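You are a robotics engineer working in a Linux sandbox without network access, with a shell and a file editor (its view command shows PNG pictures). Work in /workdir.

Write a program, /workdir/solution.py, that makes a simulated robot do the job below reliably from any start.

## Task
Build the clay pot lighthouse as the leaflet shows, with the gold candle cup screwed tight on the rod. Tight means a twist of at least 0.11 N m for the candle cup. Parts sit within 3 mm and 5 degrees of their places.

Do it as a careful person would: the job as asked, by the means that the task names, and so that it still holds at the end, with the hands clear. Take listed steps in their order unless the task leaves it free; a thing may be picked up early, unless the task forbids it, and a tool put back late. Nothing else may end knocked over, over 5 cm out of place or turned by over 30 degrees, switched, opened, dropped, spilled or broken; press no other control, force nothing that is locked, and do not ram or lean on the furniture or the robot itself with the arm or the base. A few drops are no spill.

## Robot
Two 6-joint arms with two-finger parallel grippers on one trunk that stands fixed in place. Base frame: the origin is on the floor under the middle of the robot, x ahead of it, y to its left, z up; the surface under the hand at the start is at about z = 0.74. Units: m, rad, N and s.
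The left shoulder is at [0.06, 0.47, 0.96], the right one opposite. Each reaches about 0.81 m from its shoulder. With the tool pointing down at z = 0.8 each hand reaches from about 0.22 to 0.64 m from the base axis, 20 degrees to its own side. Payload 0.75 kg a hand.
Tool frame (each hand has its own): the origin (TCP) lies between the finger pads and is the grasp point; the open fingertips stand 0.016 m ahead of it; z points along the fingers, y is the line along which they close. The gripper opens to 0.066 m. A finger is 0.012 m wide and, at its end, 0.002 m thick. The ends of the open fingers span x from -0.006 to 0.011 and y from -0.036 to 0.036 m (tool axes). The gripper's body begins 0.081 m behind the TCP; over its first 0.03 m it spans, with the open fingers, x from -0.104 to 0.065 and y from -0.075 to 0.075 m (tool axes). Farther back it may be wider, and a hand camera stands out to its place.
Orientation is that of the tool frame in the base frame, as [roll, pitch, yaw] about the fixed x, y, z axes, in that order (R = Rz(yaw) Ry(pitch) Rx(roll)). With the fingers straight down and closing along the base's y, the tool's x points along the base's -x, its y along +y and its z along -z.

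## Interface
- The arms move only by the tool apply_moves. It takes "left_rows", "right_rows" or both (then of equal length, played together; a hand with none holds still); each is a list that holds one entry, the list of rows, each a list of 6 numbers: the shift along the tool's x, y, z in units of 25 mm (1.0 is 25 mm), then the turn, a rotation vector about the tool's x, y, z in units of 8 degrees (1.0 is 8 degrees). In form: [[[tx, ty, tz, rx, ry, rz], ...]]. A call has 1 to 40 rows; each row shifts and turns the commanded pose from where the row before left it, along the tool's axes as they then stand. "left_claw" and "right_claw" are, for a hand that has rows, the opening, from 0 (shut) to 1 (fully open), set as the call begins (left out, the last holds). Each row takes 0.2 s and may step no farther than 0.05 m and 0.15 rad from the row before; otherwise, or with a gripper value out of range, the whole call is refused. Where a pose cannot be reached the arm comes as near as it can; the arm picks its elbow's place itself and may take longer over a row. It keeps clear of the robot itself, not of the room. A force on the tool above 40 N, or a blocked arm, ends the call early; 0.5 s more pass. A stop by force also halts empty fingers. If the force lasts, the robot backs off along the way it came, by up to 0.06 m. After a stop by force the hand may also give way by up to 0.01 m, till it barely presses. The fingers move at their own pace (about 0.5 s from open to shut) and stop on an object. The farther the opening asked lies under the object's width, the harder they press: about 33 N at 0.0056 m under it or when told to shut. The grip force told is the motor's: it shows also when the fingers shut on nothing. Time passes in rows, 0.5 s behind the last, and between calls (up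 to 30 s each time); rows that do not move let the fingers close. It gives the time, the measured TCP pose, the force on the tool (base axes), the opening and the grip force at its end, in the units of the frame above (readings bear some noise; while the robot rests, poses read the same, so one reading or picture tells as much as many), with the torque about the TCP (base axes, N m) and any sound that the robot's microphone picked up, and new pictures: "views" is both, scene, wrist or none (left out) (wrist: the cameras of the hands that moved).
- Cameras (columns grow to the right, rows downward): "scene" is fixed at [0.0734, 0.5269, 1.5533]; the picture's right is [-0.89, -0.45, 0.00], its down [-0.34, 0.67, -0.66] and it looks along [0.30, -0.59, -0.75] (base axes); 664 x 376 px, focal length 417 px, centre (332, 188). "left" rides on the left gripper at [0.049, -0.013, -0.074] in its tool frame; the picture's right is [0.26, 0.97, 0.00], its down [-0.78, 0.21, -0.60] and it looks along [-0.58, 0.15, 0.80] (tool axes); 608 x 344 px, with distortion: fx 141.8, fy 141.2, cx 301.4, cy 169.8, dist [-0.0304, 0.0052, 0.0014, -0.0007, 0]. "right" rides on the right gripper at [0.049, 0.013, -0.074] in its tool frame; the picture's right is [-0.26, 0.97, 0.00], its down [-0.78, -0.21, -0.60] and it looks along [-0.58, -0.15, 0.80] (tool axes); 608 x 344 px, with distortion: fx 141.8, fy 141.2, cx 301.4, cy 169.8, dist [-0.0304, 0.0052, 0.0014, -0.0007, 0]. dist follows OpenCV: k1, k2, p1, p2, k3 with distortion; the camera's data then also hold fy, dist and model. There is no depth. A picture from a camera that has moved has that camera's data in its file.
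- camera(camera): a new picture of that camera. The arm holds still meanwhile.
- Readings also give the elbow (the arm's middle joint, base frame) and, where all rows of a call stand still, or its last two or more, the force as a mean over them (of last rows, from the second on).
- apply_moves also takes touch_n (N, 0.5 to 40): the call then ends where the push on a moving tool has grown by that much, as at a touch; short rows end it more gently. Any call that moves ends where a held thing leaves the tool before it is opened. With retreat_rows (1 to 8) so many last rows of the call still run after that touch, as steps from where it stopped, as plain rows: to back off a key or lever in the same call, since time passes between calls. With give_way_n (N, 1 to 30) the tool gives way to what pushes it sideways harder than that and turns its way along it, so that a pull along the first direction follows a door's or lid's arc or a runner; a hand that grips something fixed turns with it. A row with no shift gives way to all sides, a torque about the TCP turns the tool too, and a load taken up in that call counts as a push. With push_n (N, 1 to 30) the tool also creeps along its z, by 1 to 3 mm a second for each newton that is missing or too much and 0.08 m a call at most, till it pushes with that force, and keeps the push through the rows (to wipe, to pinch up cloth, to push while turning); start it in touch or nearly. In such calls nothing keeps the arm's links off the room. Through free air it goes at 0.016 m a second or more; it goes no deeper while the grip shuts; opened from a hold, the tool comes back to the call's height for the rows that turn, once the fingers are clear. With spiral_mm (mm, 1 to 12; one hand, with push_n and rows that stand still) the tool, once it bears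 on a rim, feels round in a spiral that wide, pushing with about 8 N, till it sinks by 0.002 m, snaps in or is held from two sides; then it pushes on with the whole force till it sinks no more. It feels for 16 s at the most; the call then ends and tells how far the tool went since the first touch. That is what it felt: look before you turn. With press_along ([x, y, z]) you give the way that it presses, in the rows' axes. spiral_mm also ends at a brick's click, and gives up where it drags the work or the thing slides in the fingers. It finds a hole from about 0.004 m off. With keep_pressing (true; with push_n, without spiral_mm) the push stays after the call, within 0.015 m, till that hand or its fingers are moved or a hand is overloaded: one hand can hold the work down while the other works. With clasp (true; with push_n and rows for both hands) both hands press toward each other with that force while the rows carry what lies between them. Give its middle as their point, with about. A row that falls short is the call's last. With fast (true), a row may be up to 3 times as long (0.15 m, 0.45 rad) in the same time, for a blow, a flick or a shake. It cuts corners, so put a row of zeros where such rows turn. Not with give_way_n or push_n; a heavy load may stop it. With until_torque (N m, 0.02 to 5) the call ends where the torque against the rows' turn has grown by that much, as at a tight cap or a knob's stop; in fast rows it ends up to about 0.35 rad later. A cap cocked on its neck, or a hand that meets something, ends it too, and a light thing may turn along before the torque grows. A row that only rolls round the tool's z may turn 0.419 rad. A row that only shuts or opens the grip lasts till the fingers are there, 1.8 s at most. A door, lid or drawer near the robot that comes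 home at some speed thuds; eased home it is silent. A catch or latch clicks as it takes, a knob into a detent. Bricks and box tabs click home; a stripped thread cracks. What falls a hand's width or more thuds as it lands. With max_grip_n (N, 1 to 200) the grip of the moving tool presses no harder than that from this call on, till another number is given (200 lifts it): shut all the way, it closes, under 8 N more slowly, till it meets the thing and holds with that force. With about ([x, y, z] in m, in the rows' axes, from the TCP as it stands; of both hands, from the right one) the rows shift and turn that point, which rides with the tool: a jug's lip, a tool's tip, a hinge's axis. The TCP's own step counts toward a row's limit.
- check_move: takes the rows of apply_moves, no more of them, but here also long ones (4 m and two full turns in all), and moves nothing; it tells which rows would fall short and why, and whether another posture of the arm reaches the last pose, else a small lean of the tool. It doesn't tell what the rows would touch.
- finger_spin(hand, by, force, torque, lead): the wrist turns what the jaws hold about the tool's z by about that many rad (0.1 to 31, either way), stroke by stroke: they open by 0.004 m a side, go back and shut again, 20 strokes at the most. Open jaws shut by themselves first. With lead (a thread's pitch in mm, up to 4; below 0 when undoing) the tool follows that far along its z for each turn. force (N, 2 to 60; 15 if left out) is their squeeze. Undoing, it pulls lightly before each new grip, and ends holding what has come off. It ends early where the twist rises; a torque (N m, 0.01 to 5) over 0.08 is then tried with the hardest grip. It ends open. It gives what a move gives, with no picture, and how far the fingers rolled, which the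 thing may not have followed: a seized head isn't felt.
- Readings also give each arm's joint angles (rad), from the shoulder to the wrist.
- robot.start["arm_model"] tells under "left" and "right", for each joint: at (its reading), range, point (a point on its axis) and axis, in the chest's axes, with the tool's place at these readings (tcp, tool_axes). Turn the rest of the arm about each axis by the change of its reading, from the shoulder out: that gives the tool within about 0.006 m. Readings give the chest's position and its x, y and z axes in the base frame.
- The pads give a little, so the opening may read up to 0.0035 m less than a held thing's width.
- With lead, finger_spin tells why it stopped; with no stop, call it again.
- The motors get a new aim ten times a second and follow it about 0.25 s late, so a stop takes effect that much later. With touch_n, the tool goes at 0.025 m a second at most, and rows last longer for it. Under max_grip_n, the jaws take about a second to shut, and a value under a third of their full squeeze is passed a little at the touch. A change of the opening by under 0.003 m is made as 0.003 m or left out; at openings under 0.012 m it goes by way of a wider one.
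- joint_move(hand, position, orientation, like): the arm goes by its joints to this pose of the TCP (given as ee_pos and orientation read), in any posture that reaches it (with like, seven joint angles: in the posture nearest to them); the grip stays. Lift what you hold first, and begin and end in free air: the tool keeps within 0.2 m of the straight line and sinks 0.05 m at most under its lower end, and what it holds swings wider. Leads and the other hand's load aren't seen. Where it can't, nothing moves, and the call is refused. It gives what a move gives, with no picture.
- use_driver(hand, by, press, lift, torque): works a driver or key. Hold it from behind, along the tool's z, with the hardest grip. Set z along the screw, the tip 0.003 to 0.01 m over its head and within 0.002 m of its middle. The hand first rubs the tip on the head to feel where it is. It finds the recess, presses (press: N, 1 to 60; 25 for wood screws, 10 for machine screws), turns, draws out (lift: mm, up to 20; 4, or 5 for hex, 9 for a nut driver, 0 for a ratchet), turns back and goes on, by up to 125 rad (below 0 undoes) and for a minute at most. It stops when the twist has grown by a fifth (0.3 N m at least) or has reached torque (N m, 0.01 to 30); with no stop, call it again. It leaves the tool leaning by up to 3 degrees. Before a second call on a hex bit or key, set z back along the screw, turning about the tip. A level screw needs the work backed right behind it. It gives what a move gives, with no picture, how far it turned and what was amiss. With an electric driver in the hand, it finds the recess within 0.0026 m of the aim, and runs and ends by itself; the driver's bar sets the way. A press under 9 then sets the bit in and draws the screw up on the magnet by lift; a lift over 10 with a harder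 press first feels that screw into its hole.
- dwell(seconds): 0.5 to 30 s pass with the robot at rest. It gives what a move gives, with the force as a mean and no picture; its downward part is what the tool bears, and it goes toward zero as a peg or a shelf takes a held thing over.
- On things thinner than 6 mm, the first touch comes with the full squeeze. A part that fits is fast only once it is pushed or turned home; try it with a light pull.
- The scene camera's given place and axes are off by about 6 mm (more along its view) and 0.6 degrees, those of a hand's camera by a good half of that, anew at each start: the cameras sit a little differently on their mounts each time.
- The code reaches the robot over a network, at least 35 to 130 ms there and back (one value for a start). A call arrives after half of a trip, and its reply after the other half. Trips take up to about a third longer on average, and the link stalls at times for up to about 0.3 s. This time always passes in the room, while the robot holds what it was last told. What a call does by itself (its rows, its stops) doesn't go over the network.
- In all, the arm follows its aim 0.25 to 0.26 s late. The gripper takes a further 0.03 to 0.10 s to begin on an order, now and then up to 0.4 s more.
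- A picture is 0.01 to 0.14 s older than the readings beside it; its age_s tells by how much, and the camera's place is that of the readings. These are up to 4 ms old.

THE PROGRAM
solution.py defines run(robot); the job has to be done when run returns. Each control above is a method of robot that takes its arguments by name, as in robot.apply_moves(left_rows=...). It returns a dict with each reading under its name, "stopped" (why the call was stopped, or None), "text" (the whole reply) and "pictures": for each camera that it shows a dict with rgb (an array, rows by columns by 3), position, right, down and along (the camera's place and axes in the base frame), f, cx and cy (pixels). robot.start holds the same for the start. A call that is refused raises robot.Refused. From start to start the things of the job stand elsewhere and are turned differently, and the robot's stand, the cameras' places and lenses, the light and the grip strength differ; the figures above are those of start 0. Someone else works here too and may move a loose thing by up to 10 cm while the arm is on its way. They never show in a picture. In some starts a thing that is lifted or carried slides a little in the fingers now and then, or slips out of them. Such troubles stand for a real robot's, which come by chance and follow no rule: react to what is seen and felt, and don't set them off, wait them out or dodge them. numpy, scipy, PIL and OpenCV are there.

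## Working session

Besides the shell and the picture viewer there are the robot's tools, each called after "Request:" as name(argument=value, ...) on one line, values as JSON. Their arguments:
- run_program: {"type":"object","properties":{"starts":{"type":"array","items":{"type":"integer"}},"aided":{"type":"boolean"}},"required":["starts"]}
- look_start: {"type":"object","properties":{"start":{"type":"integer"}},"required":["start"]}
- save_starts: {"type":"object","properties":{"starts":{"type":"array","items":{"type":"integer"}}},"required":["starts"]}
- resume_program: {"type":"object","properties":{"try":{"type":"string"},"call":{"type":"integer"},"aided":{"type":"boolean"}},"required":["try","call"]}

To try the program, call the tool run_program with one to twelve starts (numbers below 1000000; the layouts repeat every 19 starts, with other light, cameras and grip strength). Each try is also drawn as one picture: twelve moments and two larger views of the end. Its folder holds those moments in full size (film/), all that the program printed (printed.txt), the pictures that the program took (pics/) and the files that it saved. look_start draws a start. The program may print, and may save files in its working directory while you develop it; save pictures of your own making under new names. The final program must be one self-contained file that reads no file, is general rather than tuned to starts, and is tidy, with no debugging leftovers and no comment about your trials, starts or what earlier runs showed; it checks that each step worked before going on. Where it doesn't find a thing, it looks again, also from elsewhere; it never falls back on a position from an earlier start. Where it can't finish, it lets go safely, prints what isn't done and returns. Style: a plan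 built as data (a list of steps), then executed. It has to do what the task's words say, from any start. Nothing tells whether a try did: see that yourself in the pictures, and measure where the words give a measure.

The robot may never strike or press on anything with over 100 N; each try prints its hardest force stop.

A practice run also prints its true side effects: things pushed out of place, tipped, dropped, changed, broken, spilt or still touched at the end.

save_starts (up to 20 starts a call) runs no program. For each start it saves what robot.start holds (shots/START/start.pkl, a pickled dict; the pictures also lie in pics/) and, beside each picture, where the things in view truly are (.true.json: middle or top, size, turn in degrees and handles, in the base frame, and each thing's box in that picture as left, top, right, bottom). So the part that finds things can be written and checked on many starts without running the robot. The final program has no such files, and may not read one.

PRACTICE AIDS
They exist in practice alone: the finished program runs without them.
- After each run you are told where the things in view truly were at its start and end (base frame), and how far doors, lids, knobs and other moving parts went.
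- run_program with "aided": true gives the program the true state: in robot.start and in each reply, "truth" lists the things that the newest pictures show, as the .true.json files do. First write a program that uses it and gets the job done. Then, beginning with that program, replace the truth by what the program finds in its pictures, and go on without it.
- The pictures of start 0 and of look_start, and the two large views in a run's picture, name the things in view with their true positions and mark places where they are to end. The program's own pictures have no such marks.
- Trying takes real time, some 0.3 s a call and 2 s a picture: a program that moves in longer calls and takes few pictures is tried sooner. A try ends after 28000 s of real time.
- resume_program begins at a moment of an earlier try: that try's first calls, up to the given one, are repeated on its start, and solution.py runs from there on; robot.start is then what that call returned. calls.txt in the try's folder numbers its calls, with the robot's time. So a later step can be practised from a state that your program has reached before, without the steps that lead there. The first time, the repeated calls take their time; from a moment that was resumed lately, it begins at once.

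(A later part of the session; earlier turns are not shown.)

```bash
cd /workdir; ls; ls src dev; wc -l src/*.py; cat src/i_build.py
```

```text
__pycache__
dev
montage.py
pics
runs
shots
solution.py
src
start0
tmp
dev:
bundle.py
cal0.py
cal1.py
cmds.py
crop.py
crops.py
ed.py
fing0.py
fing1.py
fric.py
kin1.py
kinfit.py
lagstat.py
leaf.py
lib0.py
lib1.py
load.py
mk.sh
mkset.py
mock.py
moved.py
prof0.py
quant.py
replay.py
replay0.py
see.py
seed.py
sh.sh
state.py
sv.py
t_fit.py
t_plan.py
t_survey.py
truth.py
vis0.py
x1.py
x1a.py
x1b.py
x1c.py
x1d.py
x1e.py
x1f.py
x2.py
x_common.py
x_dev.py
x_exp.py

src:
a_geom.py
b_parts.py
c_arm.py
d_view.py
e_map.py
e_search.py
f_move.py
g_room.py
h_plan.py
i_build.py
j_run.py
  114 src/a_geom.py
  108 src/b_parts.py
  144 src/c_arm.py
  242 src/d_view.py
  254 src/e_map.py
  225 src/e_search.py
  139 src/f_move.py
  122 src/g_room.py
  176 src/h_plan.py
  477 src/i_build.py
   43 src/j_run.py
 2044 total


# ---------------------------------------------------------------- doing the steps

@dataclass
class Fit:
    """Where a part goes, in mm: its mouth has to pass the gate on the part that guides it, and its foot
    comes to rest at the seat over the base's foot. Play is how far it usually is off the axis then,
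    stray how far it may seem to be."""
    part: str
    guide: str
    gate: float
    mouth: float
    seat: float
    play: float
    stray: float = 5


# For each round of looking about: how far ahead and how far to their own sides the left and right hands go.
STATIONS = [((0.31, 0.28), (0.31, 0.10)), ((0.42, 0.30), (0.42, 0.10)),
            ((0.42, 0.10), (0.42, 0.36)), ((0.31, 0.10), (0.31, 0.36))]
PECKS = [np.zeros(3)] * 2 + [r * MM * heading(a + r) for r in (0.9, 1.7) for a in np.array([0, 2, 4, 1, 3, 5]) * np.pi / 3]
HOVER = 6 * MM
ROLL_RANGE = 2.66
# Twists as the wrist reads them, its own friction included: the cup bears on its seat, is tight, needs no more.
BITE_TWIST, TIGHT_TWIST, FULL_TWIST = 0.11, 0.165, 0.23


def has_slipped(thing):
    return thing.holder.width < (GRIPS[thing.name].width - 3) * MM * 0.7


class Builder:
    def __init__(self, robot):
        self.driver = Driver(robot)
        self.arms = self.driver.arms
        self.world = World(self.arms)
        self.things = self.world.things
        self.first_pictures = robot.start["pictures"]
        self.tight = False

    # Looking

    def look(self, arms, things=None):
        """Follows things in new pictures of these hands. Gives those that were seen."""
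        pictures, seen = self.driver.pictures(arms), set()
        self.views = {}
        for arm in arms:
            for thing in self.world.held(arm):
                self.world.loosen([thing], 0.1 * MM, 0.2 * DEG)
        for arm in arms:
            view = self.views[arm.name] = self.world.open_view(pictures[arm.name], arm)
            for thing in sorted(things or self.world.known(),
                                key=lambda t: (t.holder is not arm, angle(t.middle() - view.pose.p, view.pose.axis))):
                if track(self.world, view, thing):
                    seen.add(thing)
        return seen

    def visit(self, arm, ahead, aside):
        room = Room(self.world, arm)
        for height, lean in itertools.product((0.98, 1.03, 1.08), (ahead * 70 - 14, 22)):
            q = arm.solve(Pose(np.array([ahead, -aside * arm.sign, height]), tool_axes(0, lean * DEG)))
            if q is not None and room.gap(q) > 0.03:
                return self.travel(arm, q)

    def survey(self):
        """Finds every thing whose place isn't known, looking again from elsewhere and for any posture."""
        for offset in (0, 0.05, -0.04):
            missing = [thing for thing in self.things.values() if thing.pose is None and not thing.built]
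            if not missing:
                return
            shots = []
            for stations in STATIONS:
                for arm, (ahead, aside) in sorted(zip(self.arms, stations), key=lambda entry: -entry[1][1]):
                    self.visit(arm, ahead + offset / 2, aside + offset)
                pictures = self.driver.pictures(self.arms)
                shots += [(arm, pictures[arm.name], [(a.q, a.width) for a in self.arms]) for arm in self.arms]
            if self.world.board is None:
                for arm in self.arms:
                    calibrate_mount(arm, [self.first_pictures[arm.name]] + [shot[1] for shot in shots if shot[0] is arm])
            map_out(self.world, shots)
            for thing in missing:
                thing.upset |= thing.pose is None and offset != 0
        missing = [thing.name for thing in self.things.values() if thing.pose is None]
        if missing:
            raise Halt("nowhere in sight: " + ", ".join(missing))

    def lose(self, thing, reason, upset=True):
        self.world.forget(thing)
        thing.upset |= upset
        raise Halt(f"the {thing.name} {reason}")

    # Moving

    def travel(self, arm, goal, **options):
        q = arm.solve(goal) if isinstance(goal, Pose) else goal
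        route = None if q is None else Room(self.world, arm).route(q)
        if route is None:
            raise Halt(f"the {arm.name} arm finds no way")
        self.driver.sweep(arm, route, 0.07 if self.world.held(arm) else 0.11, **options)

    def park(self, arm):
        pose = Pose(np.array([0.33, -0.36 * arm.sign, 1.02]), tool_axes(0, 8 * DEG))
        if length(arm.true_pose().p - pose.p) > 0.03:
            self.travel(arm, pose)

    def withdraw(self, arm):
        """Draws open fingers back from what stands between them."""
        pose = arm.true_pose()
        back = -pose.axis * 0.05
        for way in (back, back - 0.02 * heading(arm.bearing(pose.p)), back / 2):
            if arm.solve(pose.shifted(way)) is not None:
                return self.driver.glide(arm, pose.shifted(way), claw=FULL_OPENING)

    def close_in(self, arm, goal, sideways=1 * MM, upways=1.2 * MM):
        self.driver.glide(arm, goal, 0.006)
        self.driver.trim(arm, arm.true_pose()(FINGERTIPS), goal(FINGERTIPS), sideways, upways)

    # Taking up and setting down

    def approach(self, thing, way):
        """Brings the open hand over a thing. Tells whether it still lies as it did when the way was chosen."""
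        arm, planned = way.arm, thing.pose
        self.park(self.world.other(arm))
        self.travel(arm, way.tool(pick_stands(thing, planned)[1]), claw=FULL_OPENING)
        seen = thing in self.look([arm])
        if not seen or thing.upset or self.world.on_edge(thing.shape, thing.middle()):
            seen = refind(self.world, self.views[arm.name], thing) or seen
        if not seen:
            self.lose(thing, "is not where it was", upset=False)
        return self.still_suits(thing, way, planned)

    def still_suits(self, thing, way, planned):
        room = Room(self.world, way.arm, skip=[thing])
        return (length(thing.pose.p - planned.p) < 0.03 and angle(thing.pose.axis, planned.axis) < 12 * DEG
                and np.isfinite(comfort(room, [way.tool(thing.pose)], FULL_OPENING)))

    def pick(self, thing, way):
        """Takes a thing up. Tells whether it did; if not, the thing needs another way."""
        if not self.approach(thing, way):
            return False
        arm, grip, planned = way.arm, GRIPS[thing.name], thing.pose
        for rise in (headroom(thing, planned) + 0.012, 0):
            before = thing.pose
            self.close_in(arm, way.tool(thing.pose).shifted(rise * UP), upways=(3 if rise else 1.2) * MM)
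            seen = self.look([arm], None if rise else [thing])
            if thing.missed or not self.still_suits(thing, way, planned) or not rise and length(thing.pose.p - before.p) > 5 * MM:
                self.withdraw(arm)
                return False
        self.driver.trim(arm, arm.true_pose()(FINGERTIPS), way.tool(thing.pose)(FINGERTIPS), 1 * MM, 1.5 * MM)
        self.driver.claw(arm, 0, max_grip_n=grip.force)
        if abs(arm.width - grip.width * MM) > 5 * MM:
            raise Halt(f"the fingers missed the {thing.name}")
        pose, aloft = thing.pose, self.world.on_tower(thing, thing.pose)
        self.world.put(thing, pose, spread(1.5 * MM, 3 * DEG), arm)
        if aloft:
            self.lift_off(thing)
        else:
            self.lift(arm, way.tool(pick_stands(thing, pose)[1]))
        self.check_hold(thing)
        return True

    def lift(self, arm, goal):
        """Raises a load, allowing for its weight where the arm falls short."""
        for _ in range(3):
            self.driver.glide(arm, goal, 0.008)
            if arm.true_pose().p[2] > goal.p[2] - 8 * MM:
                return
            arm.burden += min((arm.command() - arm.q - arm.lag(arm.q, -np.ones(6)))[1], 0)

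    def lift_off(self, thing):
        """Draws a held thing up off the tower in short steps, righting it on the way."""
        arm = thing.holder
        grip = arm.true_pose()(FINGERTIPS)
        for _ in range(12):
            if thing.where()(thing.shape.hull)[:, 2].min() > self.world.top() + 0.02:
                return
            tool, turn = arm.true_pose(), rotvec(swing(thing.where().axis, UP))
            R = rot(turn * min(1, 8 * DEG / max(length(turn), 1e-6))) @ tool.R
            self.driver.glide(arm, Pose(np.r_[grip[:2], tool(FINGERTIPS)[2] + 0.02] - R @ FINGERTIPS, R), 0.004)

    def check_hold(self, thing, arms=(), things=None):
        """Looks at a held thing and halts if it has left the fingers."""
        arm = thing.holder
        seen = self.look([arm, *arms], things)
        if has_slipped(thing):
            self.lose(thing, "slipped out of the fingers")
        return seen

    def carrying(self, thing, foot, azimuth):
        """The pose of the tool at which its load stands upright on that point."""
        return Way(0, thing.holder, grasp_in_hand(thing), azimuth).tool(upright(foot))

    def placing(self, thing, stands):
        way = Planner(self.world, thing).place(thing.holder, grasp_in_hand(thing), stands)
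        if not np.isfinite(way.score):
            raise Halt(f"the {thing.name} cannot be set down as it is held")
        return way.azimuth

    def lower(self, thing, foot, azimuth):
        """Lowers a held thing straight down till it stands on a point, or goes no farther."""
        arm = thing.holder
        for _ in range(8):
            height = thing.point(0)[2]
            goal = max(height - 0.03, foot[2] + 0.01) if height > foot[2] + 0.016 else foot[2]
            self.driver.glide(arm, self.carrying(thing, np.r_[foot[:2], goal], azimuth), 0.004 if goal > foot[2] else 0.002)
            if goal == foot[2] or thing.point(0)[2] > height - 1 * MM:
                break
        self.driver.dip(arm, lambda: thing.point(0), foot[2] + 0.5 * MM, foot[2] + 4 * MM)

    def release(self, thing):
        arm, pose = thing.holder, thing.where()
        arm.burden = 0.0
        self.driver.relax(arm)
        self.driver.claw(arm, arm.width + RELEASE)
        self.world.put(thing, pose, spread(2 * MM, 2 * DEG))

    def set_down(self, thing, spot):
        arm = thing.holder
        stands = pick_stands(thing, upright(spot))
        azimuth = self.placing(thing, stands)
        self.travel(arm, self.carrying(thing, stands[1].p, azimuth))
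        self.check_hold(thing)
        room = Room(self.world, arm)
        if room.gaps(arm.solve(self.carrying(thing, spot, azimuth)), arm.width)[0] < 3 * MM:
            raise Halt("something is in the way")
        self.driver.glide(arm, self.carrying(thing, spot + 0.014 * UP, azimuth), 0.008)
        self.check_hold(thing)
        self.lower(thing, spot - 1 * MM * UP, azimuth)
        self.release(thing)
        self.world.lay(thing, upright(spot), 2.5 * MM)
        thing.upset = False
        self.withdraw(arm)
        if thing not in self.look([arm]):
            self.lose(thing, "does not stand where it was set down")

    def put_aside(self, thing, stands=None, shunned=()):
        """Moves a thing to a free spot on the board."""
        planner = Planner(self.world, thing)
        picks = [Way(2, thing.holder, grasp_in_hand(thing))] if thing.holder else planner.picks(thing.pose)
        _, pick, spot = planner.relay(picks, stands, shunned)
        if pick is None:
            _, pick, spot = planner.relay(picks, shunned=shunned)
        if pick is None:
            raise Halt(f"the {thing.name} cannot be moved")
        if thing.holder or self.pick(thing, pick):
            self.set_down(thing, spot)

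    def fetch(self, thing, stands):
        """Ends with the thing in a hand that can take it through the stands, if need be by way of a free spot."""
        for _ in range(8):
            planner = Planner(self.world, thing)
            if thing.holder:
                if np.isfinite(planner.place(thing.holder, grasp_in_hand(thing), stands()).score):
                    return
            else:
                score, pick = planner.transfer(planner.picks(thing.pose), stands())
                if score > 0.9:
                    self.pick(thing, pick)
                    continue
            self.put_aside(thing, stands())
        raise Halt(f"the {thing.name} could not be taken up")

    # The steps

    def site(self):
        """Puts the base where a hand can turn the cup from straight above."""
        world, base = self.world, self.world.base
        if len(world.tower()) > 1:
            return
        for _ in range(8):
            if not base.holder and min(distances(base.pose.p, arm.shoulder) for arm in self.arms) < UPRIGHT_REACH:
                return
            for thing in world.known():
                if thing.holder and thing is not base:
                    self.put_aside(thing)
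            site = choose_site(world)
            crowd = [thing for thing, lack in crowding(world, site).items() if lack > 0]
            if crowd and not base.holder:
                self.put_aside(crowd[0], shunned=[site])
            else:
                self.fetch(base, lambda: pick_stands(base, upright(site)))
                self.set_down(base, site)
        raise Halt("the base finds no place")

    def watch(self, arm, target, postures):
        """Brings a hand's camera beside the tower, clear of the other arm's postures."""
        before = self.world.base.pose.p
        self.travel(arm, lookout(self.world, arm, target, postures))
        if not self.look([arm]) & set(self.world.tower()):
            self.lose(self.world.base, "is not in sight", upset=False)
        if length(self.world.base.pose.p - before) > 0.015:
            raise Halt("the tower has moved")

    def mount(self, fit):
        world, thing, guide = self.world, self.things[fit.part], self.things[fit.guide]
        if thing.built:
            return

        def stands():
            return [upright(world.base.point(fit.seat * MM)), upright(np.r_[world.base.pose.p[:2], world.top() + 0.028])]

        if not thing.holder and thing.upset and self.is_seated(fit):
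            arm = min(self.arms, key=lambda arm: distances(thing.pose.p, arm.shoulder))
            self.watch(arm, thing.middle(), None)
            return self.check_seat(fit)
        self.fetch(thing, stands)
        arm, watcher = thing.holder, world.other(thing.holder)
        azimuth = self.placing(thing, stands())
        postures = [arm.solve(self.carrying(thing, stand.p, azimuth)) for stand in stands()]
        self.travel(arm, postures[1])
        self.watch(watcher, guide.point((fit.gate - fit.mouth / 2) * MM), postures)
        self.check_hold(thing, [watcher])
        self.enter(thing, fit, azimuth)
        with contextlib.suppress(Halt):
            self.lower(thing, self.aim_point(fit, fit.seat * MM), azimuth)
        self.release(thing)
        self.withdraw(arm)
        self.check_seat(fit)

    def aim_point(self, fit, height):
        """The point at a height on which a part is aimed: on its guide's axis, or near it toward the rod's."""
        on_rod, on_guide = self.world.base.point(height), self.things[fit.guide].point(fit.gate * MM)
        return np.r_[on_guide[:2] + (on_rod - on_guide)[:2] * (0.7 if fit.guide == "tube" else 0), on_rod[2]]

    def enter(self, thing, fit, azimuth):
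        """Gets the mouth of a held part past its gate: aims by both cameras, dips, and aims anew where it is blocked."""
        arm, driver, world = thing.holder, self.driver, self.world
        near = [thing] + world.tower()

        def gate():
            return self.aim_point(fit, self.things[fit.guide].point(fit.gate * MM)[2] - world.base.pose.p[2])

        def mouth():
            return thing.point(fit.mouth * MM)

        def fall():
            way = arm.point_jacobian(mouth())[:, 1]
            return way / -way[2]

        depth = min(5 * MM, 0.55 * (gate()[2] - world.base.point((fit.seat + fit.mouth) * MM)[2]))
        for hover in (0.02, 0.008):
            if mouth()[2] > gate()[2] + hover + 3 * MM:
                driver.glide(arm, self.carrying(thing, gate() + (hover - fit.mouth * MM) * UP, azimuth), 0.005)
                if hover > 0.01:
                    self.check_hold(thing, [world.other(arm)], near)
        for peck in PECKS:
            driver.relax(arm)
            for looks in range(3):
                self.check_hold(thing, [world.other(arm)], near)
                height = mouth()[2] - gate()[2]
                goal = gate() + peck - fall() * (height if 3 * MM < height < 10 * MM else HOVER)
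                if length(goal - mouth()) < 0.5 * fit.play * MM + looks * 0.15 * MM:
                    break
                driver.trim(arm, mouth(), goal, 0.5 * fit.play * MM, 2.5 * MM)
            if driver.dip(arm, mouth, gate()[2] - depth, gate()[2] + 2.5 * MM):
                self.check_hold(thing, [world.other(arm)], near)
                if mouth()[2] < gate()[2] - depth + 1 * MM:
                    return
            driver.trim(arm, mouth(), mouth() - fall() * (gate()[2] + HOVER - mouth()[2]), 2 * MM, 2 * MM)
            world.loosen(world.tower(), np.array([1, 1, 0]) * MM)
        raise Halt(f"the {thing.name} does not go onto the {fit.guide}")

    def is_seated(self, fit):
        thing, base = self.things[fit.part], self.world.base
        off = thing.middle() - base.point(fit.seat * MM + thing.shape.height / 2)
        return (length(off[:2]) < fit.stray * MM and abs(off[2]) < 3.2 * MM
                and angle(thing.pose.axis, base.pose.axis) < 7 * DEG)

    def check_seat(self, fit):
        """Looks whether a part sits at its place, and counts it to the tower if so."""
        world, thing = self.world, self.things[fit.part]
        world.loosen(world.tower(), np.array([1.5, 1.5, 0]) * MM)
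        for part in world.tower()[1:]:
            world.loosen([part], np.array([0.3, 0.3, 0.1]) * MM, 0.2 * DEG)
        world.put(thing, upright(world.base.point(fit.seat * MM)), spread(3 * MM, 3 * DEG))
        thing.seat = fit.seat * MM
        if thing not in self.look(self.arms, world.tower()):
            self.lose(thing, "is not on the tower")
        if not self.is_seated(fit):
            thing.seat, thing.upset = None, True
            raise Halt(f"the {thing.name} does not sit at its place")
        world.tie(thing, fit.seat * MM, fit.play * MM)

    def centre_on(self, arm, cup, height):
        """Brings the axis about which the open hand rolls onto that of the cup, its fingertips to a height."""
        for _ in range(5):
            if not self.look(self.arms, self.world.tower()):
                self.lose(self.world.base, "is not in sight", upset=False)
            goal, flange = np.r_[cup.pose.p[:2], self.world.base.pose.p[2] + height], arm.flange()
            tip = flange(FINGERTIPS * UP)
            if angle(flange.axis, -UP) > 1.5 * DEG:
                upend = Pose(goal, swing(flange.axis, -UP)) @ Pose(-tip, np.eye(3))
                self.driver.glide(arm, upend @ arm.true_pose(), 0.003)
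                tip = arm.flange()(FINGERTIPS * UP)
            elif length((goal - tip)[:2]) < 1.2 * MM and abs((goal - tip)[2]) < 2.5 * MM:
                return
            self.driver.trim(arm, tip, goal, 0.7 * MM, 1.5 * MM)

    def stroke(self, arm, cup, height):
        """Grips the cup and turns it clockwise as far as the wrist goes. Once the cup bites, the hand presses
        more and more, so that the base keeps its hold on the board. Tells whether the cup is tight."""
        driver, world = self.driver, self.world
        driver.roll(arm, -ROLL_RANGE)
        self.centre_on(arm, cup, height)
        driver.relax(arm)
        driver.claw(arm, 0, max_grip_n=25)
        if abs(arm.width - GRIPS["cup"].width * MM) > 3 * MM:
            raise Halt("the fingers missed the cup")
        command, roll, twists, bites = arm.command(), -ROLL_RANGE, [0, 0, 0], 0
        while (roll < ROLL_RANGE - 0.1 and bites < 14 and np.mean(twists[-2:]) < FULL_TWIST
               and arm.flange()(FINGERTIPS * UP)[2] > world.base.pose.p[2] + height - 5 * MM):
            bites += twists[-1] > BITE_TWIST
            roll += 0.14 if twists[-1] > BITE_TWIST else 0.28
            driver.play(arm, [np.r_[command[:5] + np.eye(5)[1] * (0.015 + 0.003 * bites), arm.sign * roll]])
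            twists.append(arm.twist)
        driver.relax(arm)
        driver.claw(arm, FULL_OPENING)
        world.loosen([cup], np.array([0.1, 0.1, 1]) * MM, 0.1 * DEG)
        world.loosen(world.tower(), np.array([2, 2, 0]) * MM)
        self.look(self.arms, world.tower())
        return np.mean(twists[-2:]) >= FULL_TWIST or bites >= 8 and np.mean(twists[-4:]) > TIGHT_TWIST

    def screw(self, fit):
        if self.tight:
            return
        world, cup = self.world, self.things[fit.part]
        arm = min(self.arms, key=lambda arm: distances(cup.pose.p, arm.shoulder))
        way = Way(0, arm, grasp_of(cup, 0), arm.bearing(cup.pose.p))
        self.park(world.other(arm))
        self.travel(arm, way.tool(upright(cup.pose.p + 0.035 * UP)), claw=FULL_OPENING)
        q = arm.solve(way.tool(upright(world.base.point(fit.seat * MM))))
        self.watch(world.other(arm), cup.pose.p, [np.r_[q[:5], roll] for roll in np.linspace(-3, 3, 13)])
        self.look([arm], world.tower())
        self.close_in(arm, way.tool(upright(cup.pose.p)), 2 * MM, 2 * MM)
        if not any(self.stroke(arm, cup, (fit.seat + 16.5) * MM) for _ in range(14)):
            raise Halt("the cup does not get tight")
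        self.withdraw(arm)
        self.check_seat(fit)
        self.tight = True

    def finish(self):
        for arm in self.arms:
            self.park(arm)

    def recover(self, halt):
        """Gets both hands into free air after a step has halted, and looks for what is missing nearby."""
        world = self.world
        for arm in self.arms:
            if arm.adrift:
                self.driver.anchor(arm)
            for thing in world.held(arm):
                if has_slipped(thing) or "left the tool" in str(halt):
                    world.forget(thing)
                    thing.upset, arm.burden = True, 0.0
                elif world.on_tower(thing, thing.where()):
                    self.lift_off(thing)
            if not world.held(arm):
                self.driver.relax(arm)
                self.driver.claw(arm, FULL_OPENING)
                if world.base.pose is None or Room(world, arm).gap(arm.q) < 0.03:
                    self.withdraw(arm)
        missing = [thing for thing in self.things.values() if thing.pose is None and thing.upset]
        if missing and world.board is not None:
            self.look(self.arms)
            for thing in missing:
                if not any(refind(world, view, thing, FAIR_MARK + 0.25) for view in self.views.values()):
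                    world.forget(thing)

    def give_up(self):
        """Sets down what the hands hold and draws them back, as far as that can be done."""
        for arm in self.arms:
            with contextlib.suppress(Halt):
                for thing in self.world.held(arm):
                    self.put_aside(thing)
            with contextlib.suppress(Halt):
                self.park(arm)
```

```bash
cd /workdir; cat src/j_run.py; cat src/f_move.py
```

```text
# ---------------------------------------------------------------- the plan

ROD_TOP = 161.5
PLAN = [
    ("find the parts", Builder.survey),
    ("set up the base", Builder.site),
    ("put on the red pot", Builder.mount, Fit("red", "base", ROD_TOP, 52.5, 20, 0.9)),
    ("put on the white pot", Builder.mount, Fit("white", "base", ROD_TOP, 44.5, 68, 0.9)),
    ("put on the blue pot", Builder.mount, Fit("blue", "base", ROD_TOP, 36.5, 108, 0.9)),
    ("put on the saucer", Builder.mount, Fit("saucer", "base", ROD_TOP, 0, 148, 0.7)),
    ("start the cup on the rod", Builder.mount, Fit("cup", "base", ROD_TOP, 0, 158, 0.6)),
    ("screw the cup tight", Builder.screw, Fit("cup", "base", ROD_TOP, 0, 152, 0.3)),
    ("put the candle in the cup", Builder.mount, Fit("candle", "cup", 23.3, 0, 168.5, 0.9)),
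    ("put the tube over the candle", Builder.mount, Fit("tube", "cup", 23.3, 0, 152, 1.2)),
    ("put the roof on the tube", Builder.mount, Fit("roof", "tube", 61.2, 0, 203.4, 1.5, stray=2.3)),
    ("draw the hands back", Builder.finish),
]
ATTEMPTS = 6


def run(robot):
    """Works through the plan. After a halt it begins anew; a step that is done already passes at once."""
    builder, halts, halt = Builder(robot), Counter(), None
    pending = PLAN
    while max(halts.values(), default=0) < ATTEMPTS:
        try:
            if halt:
                builder.recover(halt)
            for number, (_, action, *arguments) in enumerate(PLAN):
                pending = PLAN[number:]
                action(builder, *arguments)
            print("The lighthouse is built.")
            return
        except Halt as trouble:
            halt = trouble
            halts[pending[0][0]] += 1
            print(f"Could not {pending[0][0]}: {halt}")
    with contextlib.suppress(Halt):
        builder.recover(halt)
    builder.give_up()
    print("Not done:", "; ".join(step[0] for step in pending))


# ---------------------------------------------------------------- moving

STILL = np.zeros(6)


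class Driver:
    """Sends the arms along paths, making up for the friction in their joints."""

    def __init__(self, robot):
        self.robot = robot
        self.arms = [Arm(name, robot.start) for name in ("left", "right")]

    def call(self, control, **arguments):
        try:
            reply = getattr(self.robot, control)(**arguments)
        except self.robot.Refused as refusal:
            raise Halt(f"the robot refuses: {refusal}") from refusal
        for arm in self.arms:
            arm.take(reply)
        return reply

    def play(self, arm, commands, claw=None, **options):
        """Plays joint commands as rows. Halts if they don't run to their end."""
        if claw is not None:
            options[arm.name + "_claw"] = float(np.clip(claw / FULL_OPENING, 0, 1))
        rows, at = [], arm.aim
        for pose in map(arm.forward, commands):
            step = at.inverse() @ pose
            n = int(max(length(step.p) / 0.048, length(rotvec(step.R)) / 0.145)) + 1
            for k in range(n):
                step = at.inverse() @ at.nudged(at.to(pose) / (n - k))
                shift, turn = np.round(step.p, 4), np.round(rotvec(step.R), 4)
                at = at @ Pose(shift, rot(turn))
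                rows.append(([float(v) for v in (*(shift / 0.025), *(turn / (8 * DEG)))], at))
        for first in range(0, len(rows), 40):
            part = rows[first:first + 40]
            reply = self.call("apply_moves", **{arm.name + "_rows": [[row for row, _ in part]]}, **options)
            trouble = reply["stopped"] or next((key for key in reply if "out of reach" in key), None)
            if trouble:
                arm.aim, arm.adrift = arm.forward(arm.q), True
                raise Halt(trouble)
            arm.aim = part[-1][1]

    def anchor(self, arm, command=None):
        """Sets an arm's command outright, as rows only shift it; by default to one that leaves it relaxed."""
        aim = arm.forward(arm.q + arm.lag(arm.q, STILL) if command is None else command)
        with contextlib.suppress(Halt):
            self.call("joint_move", hand=arm.name, position=aim.p.tolist(), like=arm.joints,
                      orientation=Rotation.from_matrix(aim.R).as_euler("xyz").tolist())
            arm.aim, arm.adrift = aim, False

    def follow(self, arm, path, **options):
        """Leads the joints through a list of readings, each command ahead by the joint's lag."""
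        commands, before = [], arm.q
        lead = arm.command() - arm.q
        for q in path:
            going = abs(q - before) > 0.4e-3
            lead = np.where(going, arm.lag(q, np.sign(q - before)), lead)
            if not commands:
                commands.append(before + lead)
            before = np.where(going, q, before)
            commands.append(q + lead)
        self.play(arm, commands, **options)

    def glide(self, arm, goal, step=0.01, **options):
        """Takes the tool to a pose on the straight way."""
        start = arm.true_pose()
        twist = start.to(goal)
        n = int(max(length(twist[:3]) / step, length(twist[3:]) / (5 * step))) + 1
        path = [arm.solve(start.nudged(twist * (k + 1) / n)) for k in range(n)]
        if any(q is None for q in path):
            raise Halt("a pose is out of reach")
        self.follow(arm, path, **options)

    def sweep(self, arm, corners, speed, **options):
        """Goes through a list of readings on straight ways in joint space, easing to a stop."""
        path = [corners[0]] + [q for a, b in zip(corners, corners[1:]) for q in joint_line(a, b, speed)]
        ease = [path[-2] + share * (path[-1] - path[-2]) for share in (0.6, 0.88, 1)]
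        self.follow(arm, path[1:-1] + ease, **options)
        self.anchor(arm, arm.command())
        way = corners[-1] - corners[-2]
        if abs(way[1]) > 0.03 and not arm.burden:
            arm.slack += 0.3 * np.clip((arm.command() - arm.q - arm.lag(arm.q, np.sign(way)))[1], -0.01, 0.01)

    def trim(self, arm, point, goal, sideways, upways):
        """Brings a point that rides with the hand to a goal: its height by the shoulder, the rest by
        the wrist. As the joints stick and slip, each try is content with a little less."""
        local, start = arm.true_pose().inverse()(point), arm.q
        for tries in range(8):
            point = arm.true_pose()(local)
            error = goal - point
            joints = [3, 4, 1] if abs(error[2]) > upways else [3, 4]
            if len(joints) == 2 and length(error[:2]) < sideways + tries * 0.06 * MM:
                return
            step = np.zeros(6)
            step[joints] = np.linalg.solve(arm.point_jacobian(point)[:len(joints), joints], error[:len(joints)])
            command = arm.q + step + arm.lag(arm.q, np.sign(step) * [0, 0.8, 0, 1, 1, 0])
            command[[0, 2, 5]] = start[[0, 2, 5]]
            if step[1] * (arm.command() + step - command)[1] > 0:
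                command[1] = arm.command()[1] + step[1]
            self.play(arm, [command])

    def dip(self, arm, point, height, free):
        """Lowers the hand by its shoulder alone till a point is under a height. Tells whether it got there.
        While the point is above the free height it can meet nothing, so what holds it back there is friction."""
        rate = -arm.point_jacobian(point())[2, 1]
        usual = lag = arm.lag(arm.q, np.ones(6))[1]
        command = arm.command()
        command[1] = max(command[1], arm.q[1] + lag)
        while point()[2] > height:
            lead = command[1] - arm.q[1]
            if point()[2] > free:
                lag = np.clip(lead, lag, usual + 0.025)
            if (lead - lag) * rate > 7 * MM:
                return False
            step = np.clip(point()[2] - height + 1 * MM, 2 * MM, 4 * MM) / rate
            start, command = command, command + np.eye(6)[1] * step
            self.play(arm, np.linspace(start, command, 3))
        return True

    def relax(self, arm):
        """Sets the commands to the middle of the joints' friction, so that nothing creeps or presses."""
        self.play(arm, [arm.q + arm.lag(arm.q, STILL)])

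    def roll(self, arm, to):
        """Turns the wrist alone, to an angle that grows clockwise."""
        start = arm.command()
        end = np.r_[start[:5], arm.sign * to]
        self.play(arm, np.linspace(start, end, int(abs(end[5] - start[5]) / 0.14) + 2)[1:])

    def claw(self, arm, width, **options):
        self.play(arm, [arm.command()] * 5, claw=width, **options)

    def pictures(self, arms):
        """New pictures of these hands' cameras, taken at rest."""
        still = {arm.name + "_rows": [[[0.0] * 6]] for arm in arms}
        return self.call("apply_moves", views="wrist", **still)["pictures"]
```

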